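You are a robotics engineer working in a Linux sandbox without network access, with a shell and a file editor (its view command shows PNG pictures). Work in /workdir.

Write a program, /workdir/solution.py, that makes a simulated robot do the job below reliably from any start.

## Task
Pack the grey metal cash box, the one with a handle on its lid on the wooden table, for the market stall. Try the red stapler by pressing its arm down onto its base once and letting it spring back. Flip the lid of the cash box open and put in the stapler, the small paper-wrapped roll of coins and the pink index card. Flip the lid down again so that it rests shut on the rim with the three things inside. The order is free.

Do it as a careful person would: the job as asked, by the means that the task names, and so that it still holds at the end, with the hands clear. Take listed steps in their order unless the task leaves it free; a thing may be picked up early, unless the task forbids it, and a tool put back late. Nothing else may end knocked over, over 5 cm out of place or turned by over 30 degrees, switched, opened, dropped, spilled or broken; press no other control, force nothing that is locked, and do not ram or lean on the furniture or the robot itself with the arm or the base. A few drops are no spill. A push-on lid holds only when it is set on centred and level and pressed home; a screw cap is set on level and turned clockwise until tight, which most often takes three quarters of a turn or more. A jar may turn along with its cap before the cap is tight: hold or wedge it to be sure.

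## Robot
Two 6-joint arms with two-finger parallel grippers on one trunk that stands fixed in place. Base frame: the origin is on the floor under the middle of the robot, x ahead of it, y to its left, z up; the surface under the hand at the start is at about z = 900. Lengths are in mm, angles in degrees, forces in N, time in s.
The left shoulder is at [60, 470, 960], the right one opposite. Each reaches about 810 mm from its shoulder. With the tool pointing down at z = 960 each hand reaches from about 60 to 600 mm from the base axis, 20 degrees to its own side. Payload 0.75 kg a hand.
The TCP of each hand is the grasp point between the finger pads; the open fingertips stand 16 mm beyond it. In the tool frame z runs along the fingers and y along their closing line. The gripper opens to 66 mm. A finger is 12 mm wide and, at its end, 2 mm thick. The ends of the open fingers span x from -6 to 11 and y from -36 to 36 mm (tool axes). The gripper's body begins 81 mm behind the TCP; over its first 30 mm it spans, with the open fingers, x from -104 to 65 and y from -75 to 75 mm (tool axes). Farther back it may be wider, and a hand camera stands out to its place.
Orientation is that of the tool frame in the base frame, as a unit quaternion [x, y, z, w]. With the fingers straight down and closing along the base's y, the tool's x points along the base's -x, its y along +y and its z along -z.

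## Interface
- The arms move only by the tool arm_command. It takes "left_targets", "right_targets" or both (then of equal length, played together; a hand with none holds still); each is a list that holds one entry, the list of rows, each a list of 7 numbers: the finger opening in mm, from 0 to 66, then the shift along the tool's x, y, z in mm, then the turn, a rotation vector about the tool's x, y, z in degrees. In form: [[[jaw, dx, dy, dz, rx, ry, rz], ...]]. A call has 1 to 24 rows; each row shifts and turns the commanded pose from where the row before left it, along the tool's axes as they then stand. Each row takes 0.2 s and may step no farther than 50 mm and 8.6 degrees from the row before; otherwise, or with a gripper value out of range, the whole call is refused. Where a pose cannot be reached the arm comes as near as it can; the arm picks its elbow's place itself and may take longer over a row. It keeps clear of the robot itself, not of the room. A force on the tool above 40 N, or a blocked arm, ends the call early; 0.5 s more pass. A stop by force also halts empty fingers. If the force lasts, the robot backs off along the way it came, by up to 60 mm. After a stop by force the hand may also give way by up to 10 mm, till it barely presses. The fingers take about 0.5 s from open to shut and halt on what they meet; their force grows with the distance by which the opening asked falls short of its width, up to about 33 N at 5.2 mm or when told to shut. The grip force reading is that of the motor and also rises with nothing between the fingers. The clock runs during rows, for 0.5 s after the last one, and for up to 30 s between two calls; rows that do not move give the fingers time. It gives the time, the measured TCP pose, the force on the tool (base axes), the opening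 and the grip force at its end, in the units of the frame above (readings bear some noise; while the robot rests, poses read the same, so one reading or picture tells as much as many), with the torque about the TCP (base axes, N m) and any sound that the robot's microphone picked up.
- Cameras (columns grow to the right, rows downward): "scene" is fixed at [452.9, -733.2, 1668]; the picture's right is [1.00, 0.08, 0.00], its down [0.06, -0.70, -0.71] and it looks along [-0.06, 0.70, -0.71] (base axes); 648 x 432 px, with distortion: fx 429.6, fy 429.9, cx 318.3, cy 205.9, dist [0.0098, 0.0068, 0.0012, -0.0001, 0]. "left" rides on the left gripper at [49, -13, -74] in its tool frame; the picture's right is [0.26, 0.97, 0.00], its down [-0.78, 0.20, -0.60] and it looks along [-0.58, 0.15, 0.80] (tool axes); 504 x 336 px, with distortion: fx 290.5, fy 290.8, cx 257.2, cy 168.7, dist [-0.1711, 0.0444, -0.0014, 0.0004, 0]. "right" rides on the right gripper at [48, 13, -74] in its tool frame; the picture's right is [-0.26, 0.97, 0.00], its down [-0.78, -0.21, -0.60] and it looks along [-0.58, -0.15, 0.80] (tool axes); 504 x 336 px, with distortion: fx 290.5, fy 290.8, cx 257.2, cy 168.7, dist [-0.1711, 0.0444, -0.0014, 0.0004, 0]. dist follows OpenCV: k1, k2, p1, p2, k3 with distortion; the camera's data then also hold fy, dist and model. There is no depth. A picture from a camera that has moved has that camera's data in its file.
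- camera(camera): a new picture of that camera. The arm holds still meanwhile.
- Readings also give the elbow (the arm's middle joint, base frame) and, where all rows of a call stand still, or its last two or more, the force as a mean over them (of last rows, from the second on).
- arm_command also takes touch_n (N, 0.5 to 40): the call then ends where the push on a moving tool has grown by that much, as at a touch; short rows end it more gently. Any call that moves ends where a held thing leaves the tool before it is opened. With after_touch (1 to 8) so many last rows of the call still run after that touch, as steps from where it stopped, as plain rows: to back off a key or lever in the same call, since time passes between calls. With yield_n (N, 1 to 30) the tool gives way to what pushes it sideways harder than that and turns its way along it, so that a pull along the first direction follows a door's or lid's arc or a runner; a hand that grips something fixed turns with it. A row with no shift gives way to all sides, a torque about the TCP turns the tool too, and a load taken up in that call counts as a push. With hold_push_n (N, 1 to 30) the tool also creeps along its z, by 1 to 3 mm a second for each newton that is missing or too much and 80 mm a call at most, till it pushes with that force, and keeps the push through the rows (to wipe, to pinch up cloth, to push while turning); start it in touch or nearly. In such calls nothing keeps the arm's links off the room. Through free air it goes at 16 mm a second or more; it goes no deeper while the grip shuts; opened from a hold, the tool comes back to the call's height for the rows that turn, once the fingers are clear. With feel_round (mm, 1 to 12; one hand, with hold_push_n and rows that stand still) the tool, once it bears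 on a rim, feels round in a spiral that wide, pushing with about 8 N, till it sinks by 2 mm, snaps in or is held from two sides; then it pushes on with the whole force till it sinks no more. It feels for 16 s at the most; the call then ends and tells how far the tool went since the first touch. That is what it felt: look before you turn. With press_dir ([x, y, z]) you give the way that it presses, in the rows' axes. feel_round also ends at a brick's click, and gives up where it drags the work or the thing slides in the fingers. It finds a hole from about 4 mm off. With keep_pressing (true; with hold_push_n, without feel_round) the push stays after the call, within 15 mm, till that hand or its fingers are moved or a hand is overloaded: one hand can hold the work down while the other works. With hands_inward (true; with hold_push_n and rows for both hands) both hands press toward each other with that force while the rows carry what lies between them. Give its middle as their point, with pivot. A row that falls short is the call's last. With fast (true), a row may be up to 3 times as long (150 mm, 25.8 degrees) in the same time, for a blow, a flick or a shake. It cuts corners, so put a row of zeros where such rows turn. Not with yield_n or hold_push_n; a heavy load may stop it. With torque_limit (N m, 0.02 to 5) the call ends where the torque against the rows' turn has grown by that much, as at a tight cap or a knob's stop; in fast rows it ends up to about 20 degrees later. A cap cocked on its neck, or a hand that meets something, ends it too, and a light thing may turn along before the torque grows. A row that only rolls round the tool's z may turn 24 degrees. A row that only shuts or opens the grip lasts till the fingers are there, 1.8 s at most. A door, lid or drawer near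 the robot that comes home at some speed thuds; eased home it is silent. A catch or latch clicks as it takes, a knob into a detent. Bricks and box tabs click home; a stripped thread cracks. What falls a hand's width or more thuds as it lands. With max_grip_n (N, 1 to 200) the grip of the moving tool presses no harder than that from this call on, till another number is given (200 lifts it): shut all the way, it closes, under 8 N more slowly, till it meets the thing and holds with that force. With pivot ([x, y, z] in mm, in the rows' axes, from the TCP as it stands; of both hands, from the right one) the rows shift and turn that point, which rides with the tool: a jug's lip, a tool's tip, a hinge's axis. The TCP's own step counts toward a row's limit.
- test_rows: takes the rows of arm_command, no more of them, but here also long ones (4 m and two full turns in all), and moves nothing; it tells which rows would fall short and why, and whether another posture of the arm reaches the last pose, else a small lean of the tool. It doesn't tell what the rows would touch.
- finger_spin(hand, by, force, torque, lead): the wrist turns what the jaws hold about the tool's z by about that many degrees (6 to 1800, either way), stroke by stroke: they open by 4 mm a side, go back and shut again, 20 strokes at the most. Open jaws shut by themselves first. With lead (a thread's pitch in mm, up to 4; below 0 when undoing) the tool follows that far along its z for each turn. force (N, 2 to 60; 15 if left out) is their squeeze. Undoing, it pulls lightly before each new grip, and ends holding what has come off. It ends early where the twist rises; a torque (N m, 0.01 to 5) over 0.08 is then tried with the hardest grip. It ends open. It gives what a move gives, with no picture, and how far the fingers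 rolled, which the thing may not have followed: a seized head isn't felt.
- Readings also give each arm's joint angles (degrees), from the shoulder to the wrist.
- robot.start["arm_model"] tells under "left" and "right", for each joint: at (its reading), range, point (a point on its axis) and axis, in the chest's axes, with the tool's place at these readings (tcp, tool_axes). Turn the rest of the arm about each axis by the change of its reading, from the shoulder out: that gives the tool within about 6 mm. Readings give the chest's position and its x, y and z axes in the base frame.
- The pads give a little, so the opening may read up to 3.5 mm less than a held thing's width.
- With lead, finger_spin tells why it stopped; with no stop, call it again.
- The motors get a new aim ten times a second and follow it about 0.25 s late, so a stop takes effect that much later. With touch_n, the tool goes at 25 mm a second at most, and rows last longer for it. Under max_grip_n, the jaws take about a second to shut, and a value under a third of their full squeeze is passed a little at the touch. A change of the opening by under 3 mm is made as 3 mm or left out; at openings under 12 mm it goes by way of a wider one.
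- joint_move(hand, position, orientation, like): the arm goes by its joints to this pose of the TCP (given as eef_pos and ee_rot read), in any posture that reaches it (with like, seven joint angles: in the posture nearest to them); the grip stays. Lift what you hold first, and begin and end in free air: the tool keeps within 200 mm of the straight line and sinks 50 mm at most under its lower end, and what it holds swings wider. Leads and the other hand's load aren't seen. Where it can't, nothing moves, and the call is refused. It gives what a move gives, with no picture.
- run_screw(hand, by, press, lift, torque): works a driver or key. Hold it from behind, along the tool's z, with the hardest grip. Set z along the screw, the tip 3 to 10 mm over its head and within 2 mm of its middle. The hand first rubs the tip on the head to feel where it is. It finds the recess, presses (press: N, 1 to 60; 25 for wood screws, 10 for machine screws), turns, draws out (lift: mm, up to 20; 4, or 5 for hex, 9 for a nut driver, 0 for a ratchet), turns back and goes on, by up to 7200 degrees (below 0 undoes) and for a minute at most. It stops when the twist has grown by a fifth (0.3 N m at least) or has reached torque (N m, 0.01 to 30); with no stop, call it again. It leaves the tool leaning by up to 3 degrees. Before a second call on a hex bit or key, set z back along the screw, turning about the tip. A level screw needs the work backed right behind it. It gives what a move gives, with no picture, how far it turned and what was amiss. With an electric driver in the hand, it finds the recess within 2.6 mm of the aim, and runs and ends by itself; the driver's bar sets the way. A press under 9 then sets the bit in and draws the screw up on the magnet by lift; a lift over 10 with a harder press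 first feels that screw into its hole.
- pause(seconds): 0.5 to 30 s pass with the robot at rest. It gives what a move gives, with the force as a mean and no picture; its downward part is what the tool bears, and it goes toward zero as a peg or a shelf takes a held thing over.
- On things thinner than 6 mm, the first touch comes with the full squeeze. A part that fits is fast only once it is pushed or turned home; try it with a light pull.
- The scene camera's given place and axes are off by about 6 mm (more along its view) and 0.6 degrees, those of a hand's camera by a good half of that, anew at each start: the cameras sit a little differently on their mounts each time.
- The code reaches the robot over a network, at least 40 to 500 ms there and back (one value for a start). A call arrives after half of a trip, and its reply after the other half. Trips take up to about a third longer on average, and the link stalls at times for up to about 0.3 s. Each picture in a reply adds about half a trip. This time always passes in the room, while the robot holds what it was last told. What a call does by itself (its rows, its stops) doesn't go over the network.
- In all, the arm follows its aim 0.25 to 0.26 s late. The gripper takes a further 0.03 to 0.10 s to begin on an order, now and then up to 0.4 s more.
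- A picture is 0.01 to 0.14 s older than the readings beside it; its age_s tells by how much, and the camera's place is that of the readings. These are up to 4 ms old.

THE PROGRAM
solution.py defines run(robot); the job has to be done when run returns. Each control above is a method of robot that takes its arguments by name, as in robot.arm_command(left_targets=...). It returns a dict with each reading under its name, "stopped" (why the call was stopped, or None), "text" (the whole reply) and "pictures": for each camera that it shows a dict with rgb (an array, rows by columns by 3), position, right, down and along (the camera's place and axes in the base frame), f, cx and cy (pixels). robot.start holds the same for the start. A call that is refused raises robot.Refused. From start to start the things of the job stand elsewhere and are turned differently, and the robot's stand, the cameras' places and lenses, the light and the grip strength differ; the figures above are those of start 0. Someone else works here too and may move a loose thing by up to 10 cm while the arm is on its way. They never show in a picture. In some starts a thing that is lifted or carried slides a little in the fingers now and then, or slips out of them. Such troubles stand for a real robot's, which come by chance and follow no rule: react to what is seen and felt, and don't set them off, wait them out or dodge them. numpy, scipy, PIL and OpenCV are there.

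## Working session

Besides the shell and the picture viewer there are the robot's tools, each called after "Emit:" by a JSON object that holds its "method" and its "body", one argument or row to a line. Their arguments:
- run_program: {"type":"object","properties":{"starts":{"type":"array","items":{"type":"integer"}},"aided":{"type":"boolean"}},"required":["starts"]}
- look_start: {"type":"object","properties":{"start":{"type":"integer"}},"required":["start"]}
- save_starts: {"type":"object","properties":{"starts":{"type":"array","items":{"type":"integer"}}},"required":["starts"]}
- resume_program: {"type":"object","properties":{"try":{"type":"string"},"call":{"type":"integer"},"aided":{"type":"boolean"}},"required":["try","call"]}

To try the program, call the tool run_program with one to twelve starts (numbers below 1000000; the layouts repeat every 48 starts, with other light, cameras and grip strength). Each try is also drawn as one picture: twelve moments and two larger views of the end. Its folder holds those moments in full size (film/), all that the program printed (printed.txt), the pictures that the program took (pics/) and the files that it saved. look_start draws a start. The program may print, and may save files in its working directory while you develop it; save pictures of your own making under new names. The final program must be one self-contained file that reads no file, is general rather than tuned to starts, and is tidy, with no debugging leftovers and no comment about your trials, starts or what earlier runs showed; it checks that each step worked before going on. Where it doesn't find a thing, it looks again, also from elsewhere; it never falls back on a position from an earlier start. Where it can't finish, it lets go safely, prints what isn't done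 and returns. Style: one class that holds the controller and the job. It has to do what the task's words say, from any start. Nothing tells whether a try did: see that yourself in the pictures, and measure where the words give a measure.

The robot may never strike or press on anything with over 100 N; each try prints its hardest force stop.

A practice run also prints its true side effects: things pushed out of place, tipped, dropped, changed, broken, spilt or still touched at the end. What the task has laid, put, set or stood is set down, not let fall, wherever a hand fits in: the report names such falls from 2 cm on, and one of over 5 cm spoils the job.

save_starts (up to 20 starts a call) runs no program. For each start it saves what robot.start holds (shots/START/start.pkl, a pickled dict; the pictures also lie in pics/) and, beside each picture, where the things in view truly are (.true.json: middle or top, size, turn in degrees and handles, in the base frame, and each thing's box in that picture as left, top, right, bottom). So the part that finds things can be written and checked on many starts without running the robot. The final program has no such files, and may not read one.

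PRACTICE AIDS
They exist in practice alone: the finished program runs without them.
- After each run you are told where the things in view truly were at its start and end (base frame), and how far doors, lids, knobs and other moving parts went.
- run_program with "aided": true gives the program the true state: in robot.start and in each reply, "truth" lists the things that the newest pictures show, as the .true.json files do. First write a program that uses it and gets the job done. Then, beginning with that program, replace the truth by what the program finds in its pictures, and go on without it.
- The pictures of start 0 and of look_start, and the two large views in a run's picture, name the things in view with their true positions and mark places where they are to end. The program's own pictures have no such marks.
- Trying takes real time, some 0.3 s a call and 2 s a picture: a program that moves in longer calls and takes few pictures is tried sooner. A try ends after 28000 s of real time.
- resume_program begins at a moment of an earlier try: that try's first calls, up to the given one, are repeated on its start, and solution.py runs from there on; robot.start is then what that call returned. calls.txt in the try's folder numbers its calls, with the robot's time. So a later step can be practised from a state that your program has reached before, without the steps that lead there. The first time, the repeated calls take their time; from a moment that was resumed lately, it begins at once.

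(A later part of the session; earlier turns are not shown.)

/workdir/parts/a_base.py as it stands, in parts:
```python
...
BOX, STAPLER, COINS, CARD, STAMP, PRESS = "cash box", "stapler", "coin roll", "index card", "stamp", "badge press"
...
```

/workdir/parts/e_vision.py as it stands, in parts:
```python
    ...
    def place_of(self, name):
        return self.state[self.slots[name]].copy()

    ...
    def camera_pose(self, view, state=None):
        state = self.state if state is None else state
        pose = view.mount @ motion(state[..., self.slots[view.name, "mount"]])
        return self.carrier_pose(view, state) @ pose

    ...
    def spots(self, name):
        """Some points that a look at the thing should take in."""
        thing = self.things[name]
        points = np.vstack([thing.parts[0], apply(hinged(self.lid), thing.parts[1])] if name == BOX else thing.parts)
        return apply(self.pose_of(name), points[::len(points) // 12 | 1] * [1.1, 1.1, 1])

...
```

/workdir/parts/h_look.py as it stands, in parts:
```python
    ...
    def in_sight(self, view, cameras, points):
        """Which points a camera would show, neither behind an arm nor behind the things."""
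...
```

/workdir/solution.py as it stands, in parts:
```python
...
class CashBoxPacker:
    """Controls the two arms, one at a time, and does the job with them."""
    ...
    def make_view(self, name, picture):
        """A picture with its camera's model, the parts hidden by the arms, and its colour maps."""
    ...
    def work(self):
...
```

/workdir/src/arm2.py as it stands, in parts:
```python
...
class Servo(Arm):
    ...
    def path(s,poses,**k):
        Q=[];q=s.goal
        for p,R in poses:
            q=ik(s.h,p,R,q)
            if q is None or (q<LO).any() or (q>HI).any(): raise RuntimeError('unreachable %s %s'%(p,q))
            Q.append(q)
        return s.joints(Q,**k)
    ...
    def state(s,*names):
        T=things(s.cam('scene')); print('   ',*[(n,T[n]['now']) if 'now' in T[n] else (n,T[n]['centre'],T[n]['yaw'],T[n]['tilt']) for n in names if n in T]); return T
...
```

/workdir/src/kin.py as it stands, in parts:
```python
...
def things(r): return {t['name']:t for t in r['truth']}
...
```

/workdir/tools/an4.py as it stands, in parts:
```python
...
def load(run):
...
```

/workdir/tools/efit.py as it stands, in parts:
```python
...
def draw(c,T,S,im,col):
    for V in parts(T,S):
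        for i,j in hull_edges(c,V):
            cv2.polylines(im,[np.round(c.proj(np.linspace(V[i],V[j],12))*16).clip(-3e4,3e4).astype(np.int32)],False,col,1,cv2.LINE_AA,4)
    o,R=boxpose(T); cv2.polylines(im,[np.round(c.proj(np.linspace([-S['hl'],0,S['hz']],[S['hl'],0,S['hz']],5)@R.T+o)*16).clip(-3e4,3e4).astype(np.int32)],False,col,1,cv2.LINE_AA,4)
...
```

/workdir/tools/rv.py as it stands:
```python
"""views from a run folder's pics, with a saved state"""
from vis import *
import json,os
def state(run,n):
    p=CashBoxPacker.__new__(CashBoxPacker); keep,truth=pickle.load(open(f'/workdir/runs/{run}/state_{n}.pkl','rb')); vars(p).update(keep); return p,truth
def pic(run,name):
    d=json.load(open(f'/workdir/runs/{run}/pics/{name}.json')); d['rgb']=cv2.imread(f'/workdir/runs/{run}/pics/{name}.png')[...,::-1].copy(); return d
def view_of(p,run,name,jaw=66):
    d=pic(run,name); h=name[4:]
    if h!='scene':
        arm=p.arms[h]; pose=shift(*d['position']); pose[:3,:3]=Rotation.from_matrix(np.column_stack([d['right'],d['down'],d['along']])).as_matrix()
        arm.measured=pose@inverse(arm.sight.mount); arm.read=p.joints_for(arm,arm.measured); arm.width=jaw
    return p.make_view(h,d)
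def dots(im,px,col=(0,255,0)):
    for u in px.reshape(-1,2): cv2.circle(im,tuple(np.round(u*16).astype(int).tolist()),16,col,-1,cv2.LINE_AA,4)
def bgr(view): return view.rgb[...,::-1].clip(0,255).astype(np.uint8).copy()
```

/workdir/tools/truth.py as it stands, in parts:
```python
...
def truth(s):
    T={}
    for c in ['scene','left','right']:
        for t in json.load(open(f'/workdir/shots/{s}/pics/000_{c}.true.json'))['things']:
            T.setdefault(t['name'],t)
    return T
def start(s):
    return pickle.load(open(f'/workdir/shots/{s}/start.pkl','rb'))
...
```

```bash
cd /workdir; rm -f runs/036_*/state_*.pkl runs/037_*/state_*.pkl runs/02*/state_*.pkl; grep -v set_jaw runs/038_start15/trace.txt | awk '/>> try_stapler/{f=1} f' | grep -v -E "^[0-9]+ travel .*w 6[56].[0-9] +$" | cut -c1-150 | sed -e 's/  */ /g'
```

```text
16 >> try_stapler t=31 cpu=6 real=82
20 see l stapler True stap[-2.9 -2.6 1. ] cash[0.8 1. 0.6] lid 0.0
25 see l stapler True stap[-3.2 -2.3 0.7] cash[0.7 0.5 0.3] lid 0.0
27 glide l [448 82 978] e [1 1 1] F [ 3 -2 7] el65 w 14.2 stap[370,8,916,-149,0] 
30 glide l [448 81 970] e [1 0 1] F [ 3 -3 8] el66 w 14.2 stap[364,0,916,-148,0] 
31 glide l [448 81 962] e [2 0 1] F [ 3 -2 6] el67 w 14.2 
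32 glide l [449 80 958] e [2 0 2] F [ 3 -2 6] el67 w 14.2 
33 glide l [447 81 948] e [ 0 1 -1] F [ 4 -4 6] el69 w 14.2 
34 glide l [448 81 946] e [1 0 3] F [ 3 -3 6] el69 w 14.2 
35 glide l [448 80 940] e [2 0 2] F [ 2 -2 6] el70 w 14.2 
36 glide l [ 448 81 1009] e [1 0 3] F [-1 0 -8] el60 w 14.2 
36 << SETBACK try_stapler the stapler's arm did not go down onto its base
36 >> recover t=66 cpu=8 real=170
38 glide l [ 440 89 1051] e [1 1 2] F [ 0 -1 -8] el56 w 30.2 
38 >> inspect t=69 cpu=8 real=180
39 travel l [ 300 471 1161] e [0 1 3] F [12 -1 8] el89 w 30.2 
41 see r cash box True cash[-0.8 2.6 0.6] lid 0.0
41 lid_shows_shut True true lid -0.0
41 >> try_stapler t=80 cpu=10 real=215
46 see l stapler True stap[-6.3 -4.4 0.6] cash[-0.4 2.3 0.4] lid 0.0
46 << SETBACK try_stapler the stapler has been moved
46 >> recover t=93 cpu=11 real=247
47 glide l [ 436 121 1057] e [0 2 0] F [ 1 1 -7] el61 w 66.0 
47 >> inspect t=95 cpu=11 real=253
51 see r cash box True cash[-0.1 2.9 0.5] lid 0.0
51 lid_shows_shut True true lid -0.0
51 >> try_stapler t=106 cpu=13 real=286
54 see l stapler True stap[-4.4 -1.9 0.6] cash[0.1 2.3 0.9] lid 0.0
56 see l stapler True stap[-4.5 -2.7 0.3] cash[0.3 2. 1.1] lid 0.0
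58 glide l [399 25 976] e [ 1 -2 -1] F [ 4 -6 6] el64 w 13.9 
61 glide l [397 28 972] e [-1 0 3] F [ 4 -4 13] el67 w 14.1 arm0.4 
62 glide l [399 28 967] e [0 1 6] F [ 4 -5 16] el67 w 14.4 arm3.0 
63 glide l [399 29 964] e [1 1 9] F [ 5 -7 19] el68 w 14.4 arm4.9 
64 glide l [400 29 960] e [ 2 2 11] F [ 5 -7 21] el69 w 14.6 arm6.6 
65 glide l [400 29 958] e [ 2 2 15] F [ 4 -4 23] el69 w 14.8 arm7.9 
66 glide l [401 29 956] e [ 3 2 19] F [ 3 -4 27] el70 w 15.1 arm9.0 thud 
67 glide l [401 29 956] e [ 3 1 25] F [ 2 -2 30] el71 w 15.4 stap[365,0,916,-148,0] 
68 glide l [ 398 30 1018] e [ 0 2 13] F [-6 9 -8] el59 w 13.9 arm-0.0 
68 >> open_lid t=137 cpu=15 real=387
69 travel l [ 298 471 1157] e [-2 1 0] F [13 -1 9] el90 w 13.9 
71 see r cash box True cash[0.4 1.6 0.8] lid 0.0
74 see r None False cash[-0.4 1.4 1.4] lid 0.0
75 glide r [ 393 -228 958] e [-1 -1 0] F [-1 4 6] el135 w 66.0 
76 glide r [ 413 -226 957] e [ 0 1 -2] F [-9 -9 2] el132 w 66.0 
77 seam_shows True true lid -0.0
78 flick r [ 425 -215 1033] e [0 0 0] F [-1 2 6] el124 w 66.0 cash[502,-246,927,-88,0] click 
79 gap_darkness 0.56166345 true lid -0.0
80 glide r [ 399 -226 989] e [-1 1 -2] F [3 1 7] el132 w 66.0 
80 << SETBACK open_lid the lid did not come up
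80 >> recover t=169 cpu=22 real=487
81 glide r [ 360 -229 1001] e [-2 -1 -2] F [ 9 12 -4] el135 w 66.0 
81 >> inspect t=171 cpu=22 real=492
84 see r cash box True cash[-0.1 1.3 -0.1] lid 0.0
84 lid_shows_shut True true lid -0.0
84 >> open_lid t=180 cpu=23 real=522
86 see r cash box True cash[0.2 1.5 0.1] lid 0.0
92 see r None False cash[-0.3 1.4 0.4] lid 0.0
93 glide r [ 396 -226 958] e [-1 -1 -1] F [-1 3 6] el133 w 66.0 
96 glide r [ 417 -225 957] e [ 0 -1 -1] F [-9 -9 3] el131 w 66.0 
97 seam_shows True true lid -0.0
98 flick r [ 433 -216 1032] e [0 0 0] F [-6 4 5] el123 w 66.0 cash[514,-244,927,-90,0] lid14.2 
99 gap_darkness 0.8633721 true lid 13.8
100 glide r [ 609 -220 1144] e [ 1 -4 -4] F [-18 -12 -9] el68 w 66.0 cash[521,-244,927,-91,0] lid103.2 
101 glide r [ 561 -220 1178] e [ 1 -1 3] F [17 10 7] el74 w 66.0 lid105.0 
101 >> inspect t=215 cpu=30 real=638
103 see r cash box True cash[0.2 1.8 0.9] lid 105.0
103 lid_shows_shut False true lid 105.0
103 >> pack index card t=219 cpu=31 real=649
103 >> drag_card t=219 cpu=33 real=651
107 see l index card True cash[0.3 1.8 0.9] inde[-2.3 -2.8 0.6] lid 105.0
112 see l index card True cash[0.3 1.8 0.9] inde[-2. -2.5 0.6] lid 105.0
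114 glide l [363 210 929] e [-2 0 0] F [ 2 -1 7] el99 w 0.0 
124 sink l [367 210 917] e [2 1 9] F [ 5 -4 24] el100 w 0.0 
125 glide l [344 207 917] e [ 3 -1 9] F [ 15 -11 6] el105 w 0.0 inde[332,209,901,164,0] 
126 glide l [344 206 970] e [ 0 -2 3] F [ 1 1 -9] el98 w 0.0 inde[330,210,901,164,0] 
129 see l index card True cash[0.3 1.8 0.9] inde[-1.8 -2.5 0.2] lid 105.0
129 edge 286.5, card inside 41.7 true 40.0
129 >> drag_card t=261 cpu=35 real=779
131 see l index card True cash[0.3 1.8 0.9] inde[-1.7 -2.6 0.2] lid 105.0
133 see l index card True cash[0.3 1.8 0.9] inde[-1.8 -2.9 0.1] lid 105.0
135 glide l [344 207 931] e [1 1 2] F [ 2 -1 7] el102 w 0.0 
141 glide l [344 206 917] e [1 0 3] F [ 4 -4 18] el103 w 0.0 inde[331,210,901,164,0] 
143 glide l [344 206 917] e [ 1 -1 9] F [ 2 -3 25] el103 w 0.0 inde[331,209,901,164,0] 
143 sink l [344 206 917] e [ 1 -1 9] F [ 2 -3 25] el103 w 0.0 
144 glide l [320 208 917] e [4 0 9] F [ 14 -11 7] el109 w 0.0 inde[309,211,901,164,0] 
145 glide l [319 208 967] e [-1 0 0] F [ 0 -1 -9] el103 w 0.0 inde[308,212,901,164,0] 
148 see l index card True cash[0.3 1.9 0.9] inde[-2.5 -2.3 0. ] lid 105.0
148 edge 291.7, card inside 13.8 true 18.0
148 >> take index card t=286 cpu=37 real=858
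152 see r index card True cash[0.1 1.8 0.9] inde[-2.3 -1.6 -0. ] lid 105.0
157 see r index card False cash[0.1 1.8 0.8] inde[-2.8 -1. -1. ] lid 105.0
159 glide r [256 162 915] e [ 2 -2 -4] F [ -5 -18 5] el84 w 56.0 
163 glide r [270 184 913] e [ 1 1 -1] F [ -5 -21 4] el76 w 56.0 
165 glide r [ 272 182 1004] e [ 3 -1 0] F [-2 -1 -8] el74 w 1.4 inde[310,211,996,163,11] 
165 >> put t=320 cpu=38 real=954
166 travel r [ 511 -220 1034] e [-2 -1 -1] F [13 12 -1] el95 w 1.4 inde[547,-241,1008,97,35] 
167 see r None False cash[0.1 1.8 0.8] lid 105.0
168 glide r [ 513 -222 982] e [ 0 -2 2] F [2 4 5] el100 w 1.4 inde[549,-243,956,97,34] 
171 glide r [ 513 -219 976] e [0 0 0] F [-4 -3 5] el100 w 1.4 inde[550,-240,950,98,34] 
172 glide r [ 514 -219 973] e [1 1 0] F [0 1 4] el100 w 1.4 inde[550,-240,948,97,34] 
173 glide r [ 514 -220 971] e [1 0 1] F [1 4 6] el101 w 1.4 inde[550,-240,945,97,34] 
174 glide r [ 514 -220 968] e [1 0 1] F [2 2 7] el101 w 1.4 inde[551,-240,943,97,34] 
175 glide r [ 514 -221 966] e [ 1 -1 2] F [2 4 6] el101 w 1.4 inde[550,-241,940,97,34] 
176 glide r [ 514 -220 963] e [ 1 -1 1] F [-1 1 6] el102 w 1.4 inde[550,-241,937,97,34] 
177 glide r [ 514 -221 961] e [ 1 -1 2] F [3 4 7] el102 w 1.4 inde[551,-241,936,98,33] 
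178 glide r [ 514 -221 958] e [ 1 -1 3] F [-3 -1 7] el102 w 1.5 inde[551,-241,934,98,31] 
179 glide r [ 514 -221 957] e [ 2 -1 4] F [0 4 8] el102 w 1.6 inde[552,-241,933,98,30] 
180 glide r [ 514 -220 954] e [ 1 -1 4] F [0 3 8] el103 w 1.8 inde[552,-241,931,98,28] 
181 glide r [ 514 -220 951] e [1 0 5] F [0 3 8] el103 w 2.0 inde[552,-241,930,98,27] 
182 glide r [ 514 -220 949] e [1 0 5] F [1 3 8] el103 w 2.3 inde[553,-241,928,98,25] 
182 sink r [ 514 -220 949] e [1 0 5] F [1 3 8] el103 w 2.3 
184 glide r [ 469 -210 975] e [-1 1 -1] F [13 12 -4] el107 w 13.3 inde[549,-240,905,98,0] 
184 >> inspect t=348 cpu=38 real=1061
186 travel r [ 438 -334 1227] e [ 0 -2 -2] F [ 0 0 -8] el89 w 66.0 cash[520,-245,926,-90,0] inde[547,-241,905,99,0] 
187 see r cash box True cash[0.5 2.6 0.3] lid 105.0
187 lid_shows_shut False true lid 105.0
187 see r index card True cash[0.6 2.7 0.3] inde[ 2.1 5. -0.5] lid 105.0
187 >> pack coin roll t=354 cpu=40 real=1077
187 >> take coin roll t=354 cpu=41 real=1079
190 see r coin roll True coin[-0.4 0.3 0.3] cash[0.5 2.7 0.3] lid 105.0
193 see r coin roll True coin[0.3 0.6 0.2] cash[0.5 2.7 0.3] lid 105.0
195 glide r [ 359 -116 947] e [1 1 1] F [1 0 5] el89 w 37.0 
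199 glide r [ 358 -115 919] e [-1 -1 -2] F [-1 0 6] el91 w 37.0 
201 glide r [ 359 -115 988] e [ 0 -2 -4] F [ 0 -1 -13] el83 w 25.9 coin[356,-112,981,-45,0] 
201 >> put t=379 cpu=42 real=1151
202 travel r [ 553 -313 995] e [ 0 -2 0] F [-21 -6 -8] el66 w 25.9 coin[553,-311,989,-101,0] 
203 see r None False cash[0.4 2.7 0.1] lid 105.0
204 glide r [ 551 -313 938] e [-1 -1 -3] F [5 1 5] el75 w 25.9 coin[552,-310,931,-101,0] 
208 glide r [ 551 -312 936] e [-2 0 -1] F [5 1 5] el76 w 25.9 coin[551,-310,929,-101,0] 
209 glide r [ 550 -311 934] e [-2 0 -1] F [ 5 -1 5] el76 w 25.9 coin[551,-309,927,-100,0] 
210 glide r [ 550 -311 931] e [-2 0 -1] F [4 1 6] el76 w 25.9 coin[551,-309,924,-100,0] 
211 glide r [ 550 -311 928] e [-2 0 0] F [4 1 4] el77 w 25.9 coin[551,-309,922,-100,0] 
212 glide r [ 550 -311 925] e [-2 0 0] F [4 2 6] el77 w 25.7 coin[551,-309,919,-101,0] inde[547,-241,906,99,0] 
213 glide r [ 551 -311 924] e [-1 0 2] F [4 2 7] el77 w 25.5 coin[552,-309,918,-101,2] inde[548,-240,907,99,2] 
214 glide r [ 552 -312 924] e [0 0 4] F [ 8 2 12] el77 w 24.8 coin[552,-309,918,-101,6] 
215 glide r [ 553 -311 923] e [1 0 6] F [13 3 15] el78 w 24.2 coin[553,-309,919,-101,9] inde[548,-240,907,99,3] 
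215 sink r [ 553 -311 923] e [1 0 6] F [13 3 15] el78 w 24.2 
217 glide r [ 545 -317 981] e [ 1 -1 5] F [-1 0 -9] el74 w 33.1 coin[551,-309,918,-101,2] inde[548,-240,907,99,2] 
217 >> inspect t=403 cpu=42 real=1240
220 see r cash box True cash[ 1.9 2.8 -0.1] lid 105.0
220 lid_shows_shut False true lid 105.0
220 see r coin roll True coin[ 0.1 3.4 -1.2] cash[ 2.1 2.8 -0.1] lid 105.0
220 >> pack stapler t=407 cpu=43 real=1256
220 >> take stapler t=407 cpu=44 real=1257
223 see r stapler True stap[-2.2 0.6 -0.2] cash[ 1.9 3.3 -0.1] lid 105.0
228 see r stapler True stap[-1.8 0.3 -0.2] cash[ 1.8 3.5 -0.1] lid 105.0
230 glide r [352 -6 962] e [-2 0 1] F [-1 -2 4] el74 w 56.0 
234 glide r [363 -1 937] e [1 0 0] F [-2 -2 5] el74 w 56.0 
236 glide r [ 365 -1 1005] e [ 3 0 -2] F [ 0 1 -11] el64 w 32.0 stap[366,-1,985,-148,0] 
236 >> put t=436 cpu=44 real=1347
239 travel r [ 518 -246 1008] e [-1 -2 -3] F [-3 0 1] el75 w 32.0 stap[518,-246,988,-112,0] 
240 see r None False cash[1.1 2.4 0.1] lid 105.0
241 glide r [ 520 -244 955] e [ 1 -1 -1] F [2 0 5] el82 w 32.0 stap[520,-245,934,-112,1] 
244 glide r [ 519 -243 953] e [0 0 0] F [3 2 5] el83 w 32.0 stap[520,-244,932,-113,1] 
245 glide r [ 519 -244 950] e [0 0 0] F [4 1 4] el83 w 32.0 stap[519,-244,929,-113,1] 
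246 glide r [ 520 -244 947] e [ 1 0 -1] F [3 0 5] el83 w 32.0 stap[520,-244,926,-113,1] coin[551,-309,918,-102,3] inde[548,-240,907,98,2] 
247 glide r [ 520 -243 944] e [1 0 0] F [4 3 5] el84 w 32.0 stap[520,-244,923,-113,1] inde[548,-240,906,98,0] 
248 glide r [ 521 -243 943] e [2 1 2] F [ 9 2 11] el84 w 32.0 stap[521,-244,922,-113,0] inde[548,-240,905,98,0] arm0.1 
249 glide r [ 521 -242 943] e [2 1 5] F [ 6 1 12] el84 w 32.0 stap[521,-243,922,-113,0] coin[552,-309,918,-102,3] 
250 glide r [ 522 -242 942] e [3 1 7] F [ 6 3 14] el84 w 32.0 inde[549,-239,905,98,0] arm0.5 
250 sink r [ 522 -242 942] e [3 1 7] F [ 6 3 14] el84 w 32.0 
252 glide r [ 510 -264 992] e [-2 0 5] F [-2 2 -9] el83 w 44.0 
252 >> inspect t=467 cpu=46 real=1451
255 see r cash box True cash[2.2 3.4 0. ] lid 105.0
255 lid_shows_shut False true lid 105.0
255 see r stapler True stap[3.7 3.7 1.7] cash[21.6 3.1 -1.6] lid 105.0
255 >> shut_lid t=472 cpu=47 real=1465
258 see r cash box True cash[25.9 3.5 -0.5] lid 105.0
262 see r None False cash[25.9 3.5 -0.5] lid 105.0
264 glide r [ 648 -175 1122] e [0 0 1] F [-18 -11 -3] el71 w 44.0 
265 glide r [ 673 -173 1115] e [ 0 0 -1] F [-22 -12 -3] el64 w 44.2 cash[522,-245,932,-90,4] stap[524,-243,928,-113,4] coin[553,-309,922,-102,6] in
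267 glide r [ 570 -167 1110] e [-1 5 -3] F [16 15 -5] el97 w 2.8 lid68.5 
268 glide r [ 568 -170 1134] e [ 1 1 -3] F [ -1 0 -11] el87 w 66.0 lid63.3 
269 glide r [ 473 -169 1019] e [ 1 1 -1] F [4 2 4] el109 w 66.0 lid11.4 
270 glide r [ 466 -169 994] e [ 0 0 -2] F [3 1 4] el112 w 66.0 lid2.6 
271 glide r [ 450 -174 991] e [ 4 -5 -1] F [16 12 -6] el114 w 65.6 cash[526,-236,926,-90,0] stap[527,-234,922,-113,0] coin[558,-300,918,-102,3] inde
272 glide r [ 412 -172 1004] e [ 0 -3 -5] F [10 12 -8] el117 w 66.0 cash[502,-225,926,-80,0] stap[503,-223,922,-103,0] coin[544,-282,918,-92,3] inde[
272 >> inspect t=508 cpu=48 real=1591
273 travel r [ 439 -199 1045] e [0 0 0] F [3 4 5] el106 w 66.1 cash[520,-224,962,-90,18] stap[521,-222,958,-114,18] coin[552,-299,929,-103,20] inde[5
273 << SETBACK inspect stopped in row 15 (right hand): the arm was blocked (hand on something outside); the commanded pose is now the measured one
273 << SETBACK shut_lid stopped in row 15 (right hand): the arm was blocked (hand on something outside); the commanded pose is now the measured one
273 >> recover t=512 cpu=49 real=1608
```

```bash
cd /workdir; cat > tools/replay.py <<'EOF'
"""Replays a run's own program on its logged replies. moments(run) gives, per observe call, a snapshot before it."""
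from rv import *
import copy,types
class Done(Exception): pass
class Replay:
    class Refused(Exception): pass
    def __init__(s,log): s.log=log; s.i=0; s.start=log[0][2]; s.truth={t['name']:t for t in s.start.get('truth',[])}
    def __getattr__(s,name):
        def call(**k):
            s.i+=1
            if s.i>=len(s.log) or s.log[s.i][0]!=name: raise Done(s.i)
            r=s.log[s.i][2]; s.truth.update({t['name']:t for t in r.get('truth',[])}); return r
        return call
def moments(run):
    f=f'/workdir/runs/{run}/moments.pkl'
    if os.path.exists(f): return pickle.load(open(f,'rb'))
    log=pickle.load(open(f'/workdir/runs/{run}/log.pkl','rb')); ns={}; exec(open(f'/workdir/runs/{run}/solution.py').read(),ns)
    robot=Replay(log); p=ns['CashBoxPacker'](robot); ob=p.observe; out=[]
    def observe(view,wanted=None):
        out.append(snapshot(p,view,wanted,robot.i,log[robot.i][2]['pictures'][view.name],robot.truth)); return ob(view,wanted)
    p.observe=observe
    try: p.work()
    except Done as e: print(run,'replay ended at',e,'of',len(log))
    pickle.dump(out,open(f,'wb')); return out
def snapshot(p,view,wanted,call,picture,truth):
    keep={k:copy.deepcopy(v) for k,v in vars(p).items() if k in('state','covariance','slots','wood','packed','lid','edge','left_end','right_end','tray_side','box_home')}
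    return dict(keep=keep,found={n:t.found for n,t in p.things.items()},arms={n:{k:copy.deepcopy(v) for k,v in vars(a).items() if k!='sight'} for n,a in p.arms.items()},name=view.name,wanted=wanted,call=call,picture=picture,truth=copy.deepcopy(truth))
def revive(m):
    p=CashBoxPacker(SimpleNamespace(start=START)); vars(p).update(copy.deepcopy(m['keep']))
    for n,f in m['found'].items(): p.things[n].found=f
    for n,a in m['arms'].items(): vars(p.arms[n]).update(a)
    return p,p.make_view(m['name'],m['picture'])
START=start(0)
def at(run,call,k=0): return [m for m in moments(run) if m['call']==call][k]
if __name__=='__main__':
    for run in sys.argv[1:]: print(run,len(moments(run)))
EOF
export OMP_NUM_THREADS=1; cd tools; (python3 replay.py 038_start15 038_start11 & python3 replay.py 038_start43 038_start7; wait) 2>&1 | grep -v Could; cd ..
cat > /tmp/t5.py <<'EOF'
import sys; sys.path[:0]=['/workdir/tools']
from replay import *
ims=[]
for run,c in (('038_start43',55),('038_start15',255),('038_start15',258)):
    p,v=revive(at(run,c)); ims+=[draw(p,v),(np.dstack([v.maps['grey']]*3)*255).astype(np.uint8)]
mm(ims,cols=2,scale=0.9)
EOF
python3 /tmp/t5.py
```

```text
038_start43 replay ended at 176 of 176
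038_start43 31
038_start7 29
038_start15 replay ended at 274 of 274
038_start15 37
038_start11 39
```

View /workdir/view/v.png

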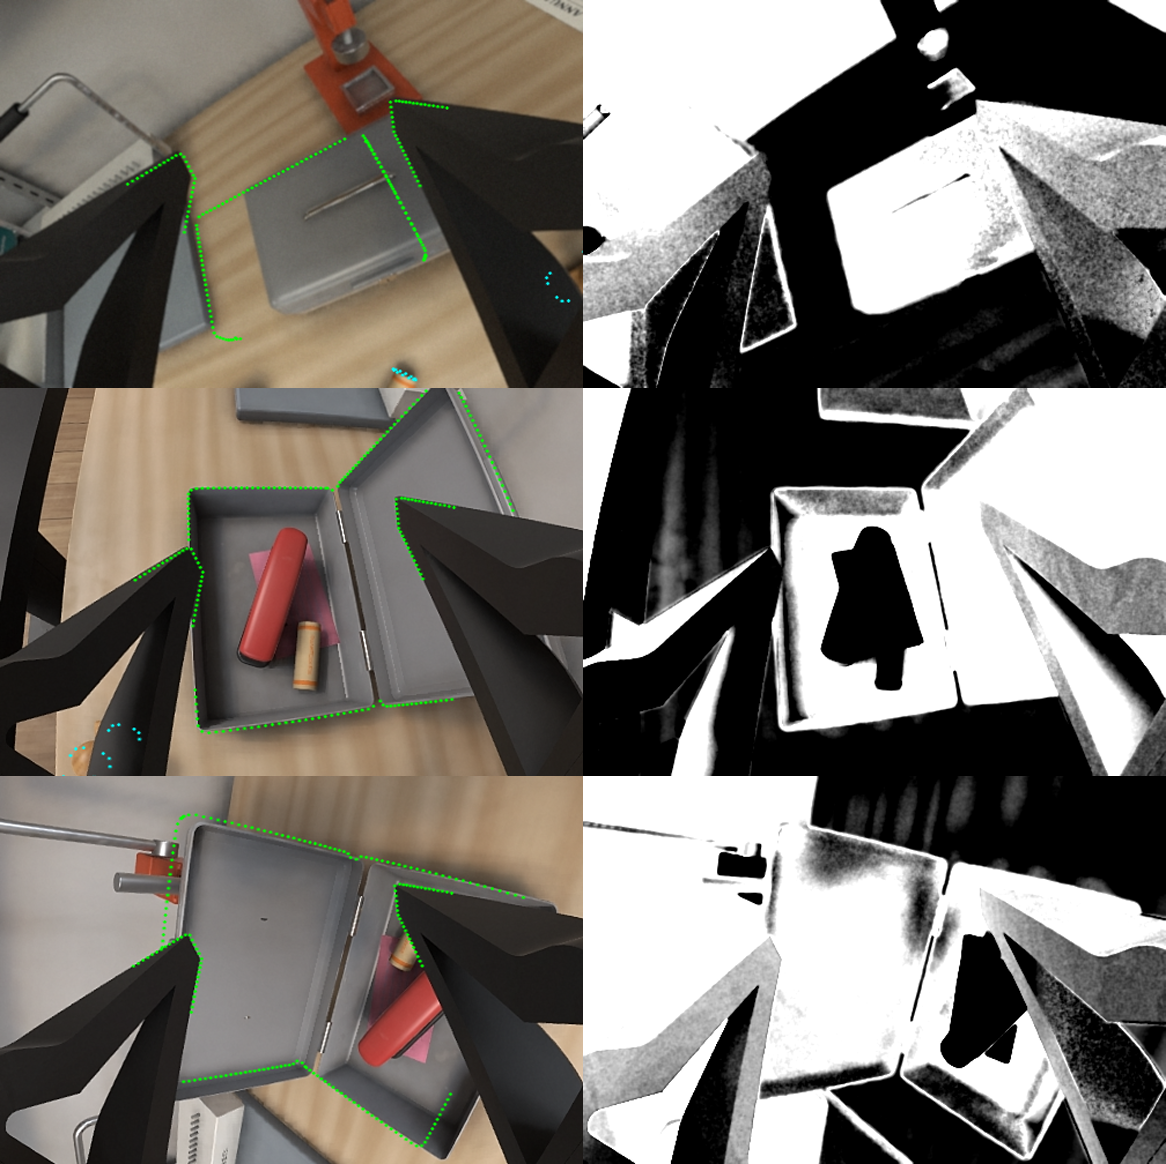

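```bash
cd /workdir; cat > tools/b_box.py <<'EOF'
"""box tracking benchmark on logged moments: unmoved and moved priors"""
from replay import *
def cases(runs):
    for run in runs:
        off=np.zeros(3)
        for m in moments(run):
            if m['name']=='scene' or not m['found'][BOX]: continue
            T=m['truth']; lid=T['cash box lid']['now']
            if T['cash box'].get('tilt',0)>2 or 3<lid<100: continue
            p,v=revive(m); p.lid=105.*(lid>50); e=err(p.place_of(BOX),T,BOX,360)
            if abs(e).max()<9: off=e
            p.state[p.slots[BOX]]=tp(T,BOX)+off
            share=p.in_sight(v,p.camera_pose(v),p.spots(BOX)).mean()
            if share>0.15 or m['wanted']==BOX: yield run,m,p,v,share
def bench(runs,verbose=True):
    rng=np.random.default_rng(1); R=[]
    for run,m,p,v,share in cases(runs):
        st,cov=p.state.copy(),p.covariance.copy(); true=p.place_of(BOX); row=[]
        for k in range(4):
            p.state,p.covariance=st.copy(),cov.copy(); a=rng.uniform(0,6.28); d=[0,rng.uniform(8,16),rng.uniform(25,60),rng.uniform(60,100)][k]
            p.state[p.slots[BOX]]+=[d*np.cos(a),d*np.sin(a),rng.uniform(-8,8)*min(d/40,1)]
            shown=p.observe(v,m['wanted']); e=p.place_of(BOX)-true; row+=[np.hypot(*e[:2])+abs(e[2])*1.5,shown]
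        R.append([m['wanted']==BOX,p.lid>0,share]+row)
        if verbose and (row[0]>5 or m['wanted']==BOX and (max(row[::2])>6 or not row[1])): print(run[4:],m['call'],m['wanted'],'lid',p.lid,'share %.2f'%share,np.array(row))
    R=np.array(R,float)
    for aimed in (1,0):
        for lid in (0,1):
            r=R[(R[:,0]==aimed)&(R[:,1]==lid)]
            if len(r): print('aimed',aimed,'lid',lid,'n',len(r),'bad',(r[:,3::2]>6).sum(0),'median',np.median(r[:,3::2],0))
if __name__=='__main__': bench(sys.argv[1:])
EOF
export OMP_NUM_THREADS=1; cd tools; time (python3 b_box.py 038_start15 038_start11 > /tmp/a.txt & python3 b_box.py 038_start43 038_start7 > /tmp/b.txt; wait); cat /tmp/a.txt /tmp/b.txt
```

```text
start15 16 cash box lid 0.0 share 0.45 [ 2.   1.   3.3  1.  42.3  0.   2.5  1. ]
start15 84 cash box lid 0.0 share 0.82 [ 5.   1.   5.6  1.  27.2  1.   5.2  1. ]
start15 220 cash box lid 105.0 share 0.55 [ 1.9  1.   2.9  1.  47.7  1.   2.3  1. ]
start15 255 cash box lid 105.0 share 0.64 [ 1.6  1.  16.3  1.  21.2  1.  22.3  1. ]
start15 255 stapler lid 105.0 share 0.64 [21.8  1.  21.3  1.  20.4  1.  73.4  1. ]
start15 258 cash box lid 105.0 share 0.55 [  1.1   1.   22.8   1.   58.4   0.  137.6   1. ]
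start11 33 cash box lid 0.0 share 0.91 [ 3.1  1.   4.9  1.  40.4  1.   3.5  1. ]
start11 47 cash box lid 105.0 share 0.55 [ 4.   1.   5.1  1.  42.7  1.   4.9  1. ]
start11 231 cash box lid 105.0 share 0.64 [ 3.5  1.  23.9  1.  26.1  1.  23.9  1. ]
start11 234 cash box lid 105.0 share 0.55 [ 1.7  1.  14.9  1.   2.1  1.   2.   1. ]
aimed 1 lid 0 n 8 bad [0 0 3 0] median [2.5 2.3 3.3 2.9]
aimed 1 lid 1 n 13 bad [0 4 5 3] median [1.9 4.4 4.1 2.7]
aimed 0 lid 0 n 5 bad [0 5 5 5] median [ 1.  11.2 45.5 91.8]
aimed 0 lid 1 n 10 bad [1 9 6 9] median [ 0.2 13.1 21.4 71.4]
start43 16 cash box lid 0.0 share 0.18 [ 2.2  1.   2.   1.  33.2  1.   2.2  1. ]
start43 18 cash box lid 0.0 share 0.18 [ 0.9  1.   3.8  1.  48.5  0.   1.7  1. ]
start43 55 cash box lid 0.0 share 0.55 [ 1.4  1.   3.4  1.  33.2  1.  33.1  1. ]
start43 140 cash box lid 0.0 share 0.55 [ 4.8  1.   3.7  1.  40.7  1.  40.5  1. ]
start7 16 stapler lid 0.0 share 0.55 [ 6.2  1.  12.1  1.  34.1  1.  98.6  1. ]
start7 46 cash box lid 105.0 share 0.45 [6.7 1.  7.4 1.  8.2 1.  8.1 1. ]
start7 177 cash box lid 105.0 share 0.45 [ 2.2  1.   1.   1.  31.2  1.   2.5  1. ]
start7 180 cash box lid 105.0 share 0.64 [ 2.4  1.   0.6  1.  42.3  1.   2.8  1. ]
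aimed 1 lid 0 n 8 bad [0 0 4 2] median [ 1.9  3.5 19.   2.4]
aimed 1 lid 1 n 5 bad [1 1 3 1] median [2.4 1.  8.2 2.8]
aimed 0 lid 0 n 14 bad [ 1 12 10  9] median [ 1.7  9.6 38.1 80.1]
aimed 0 lid 1 n 4 bad [0 3 2 1] median [ 0.4 12.5 24.4  0.5]
real	0m14.935s
user	0m25.107s
sys	0m2.031s
```

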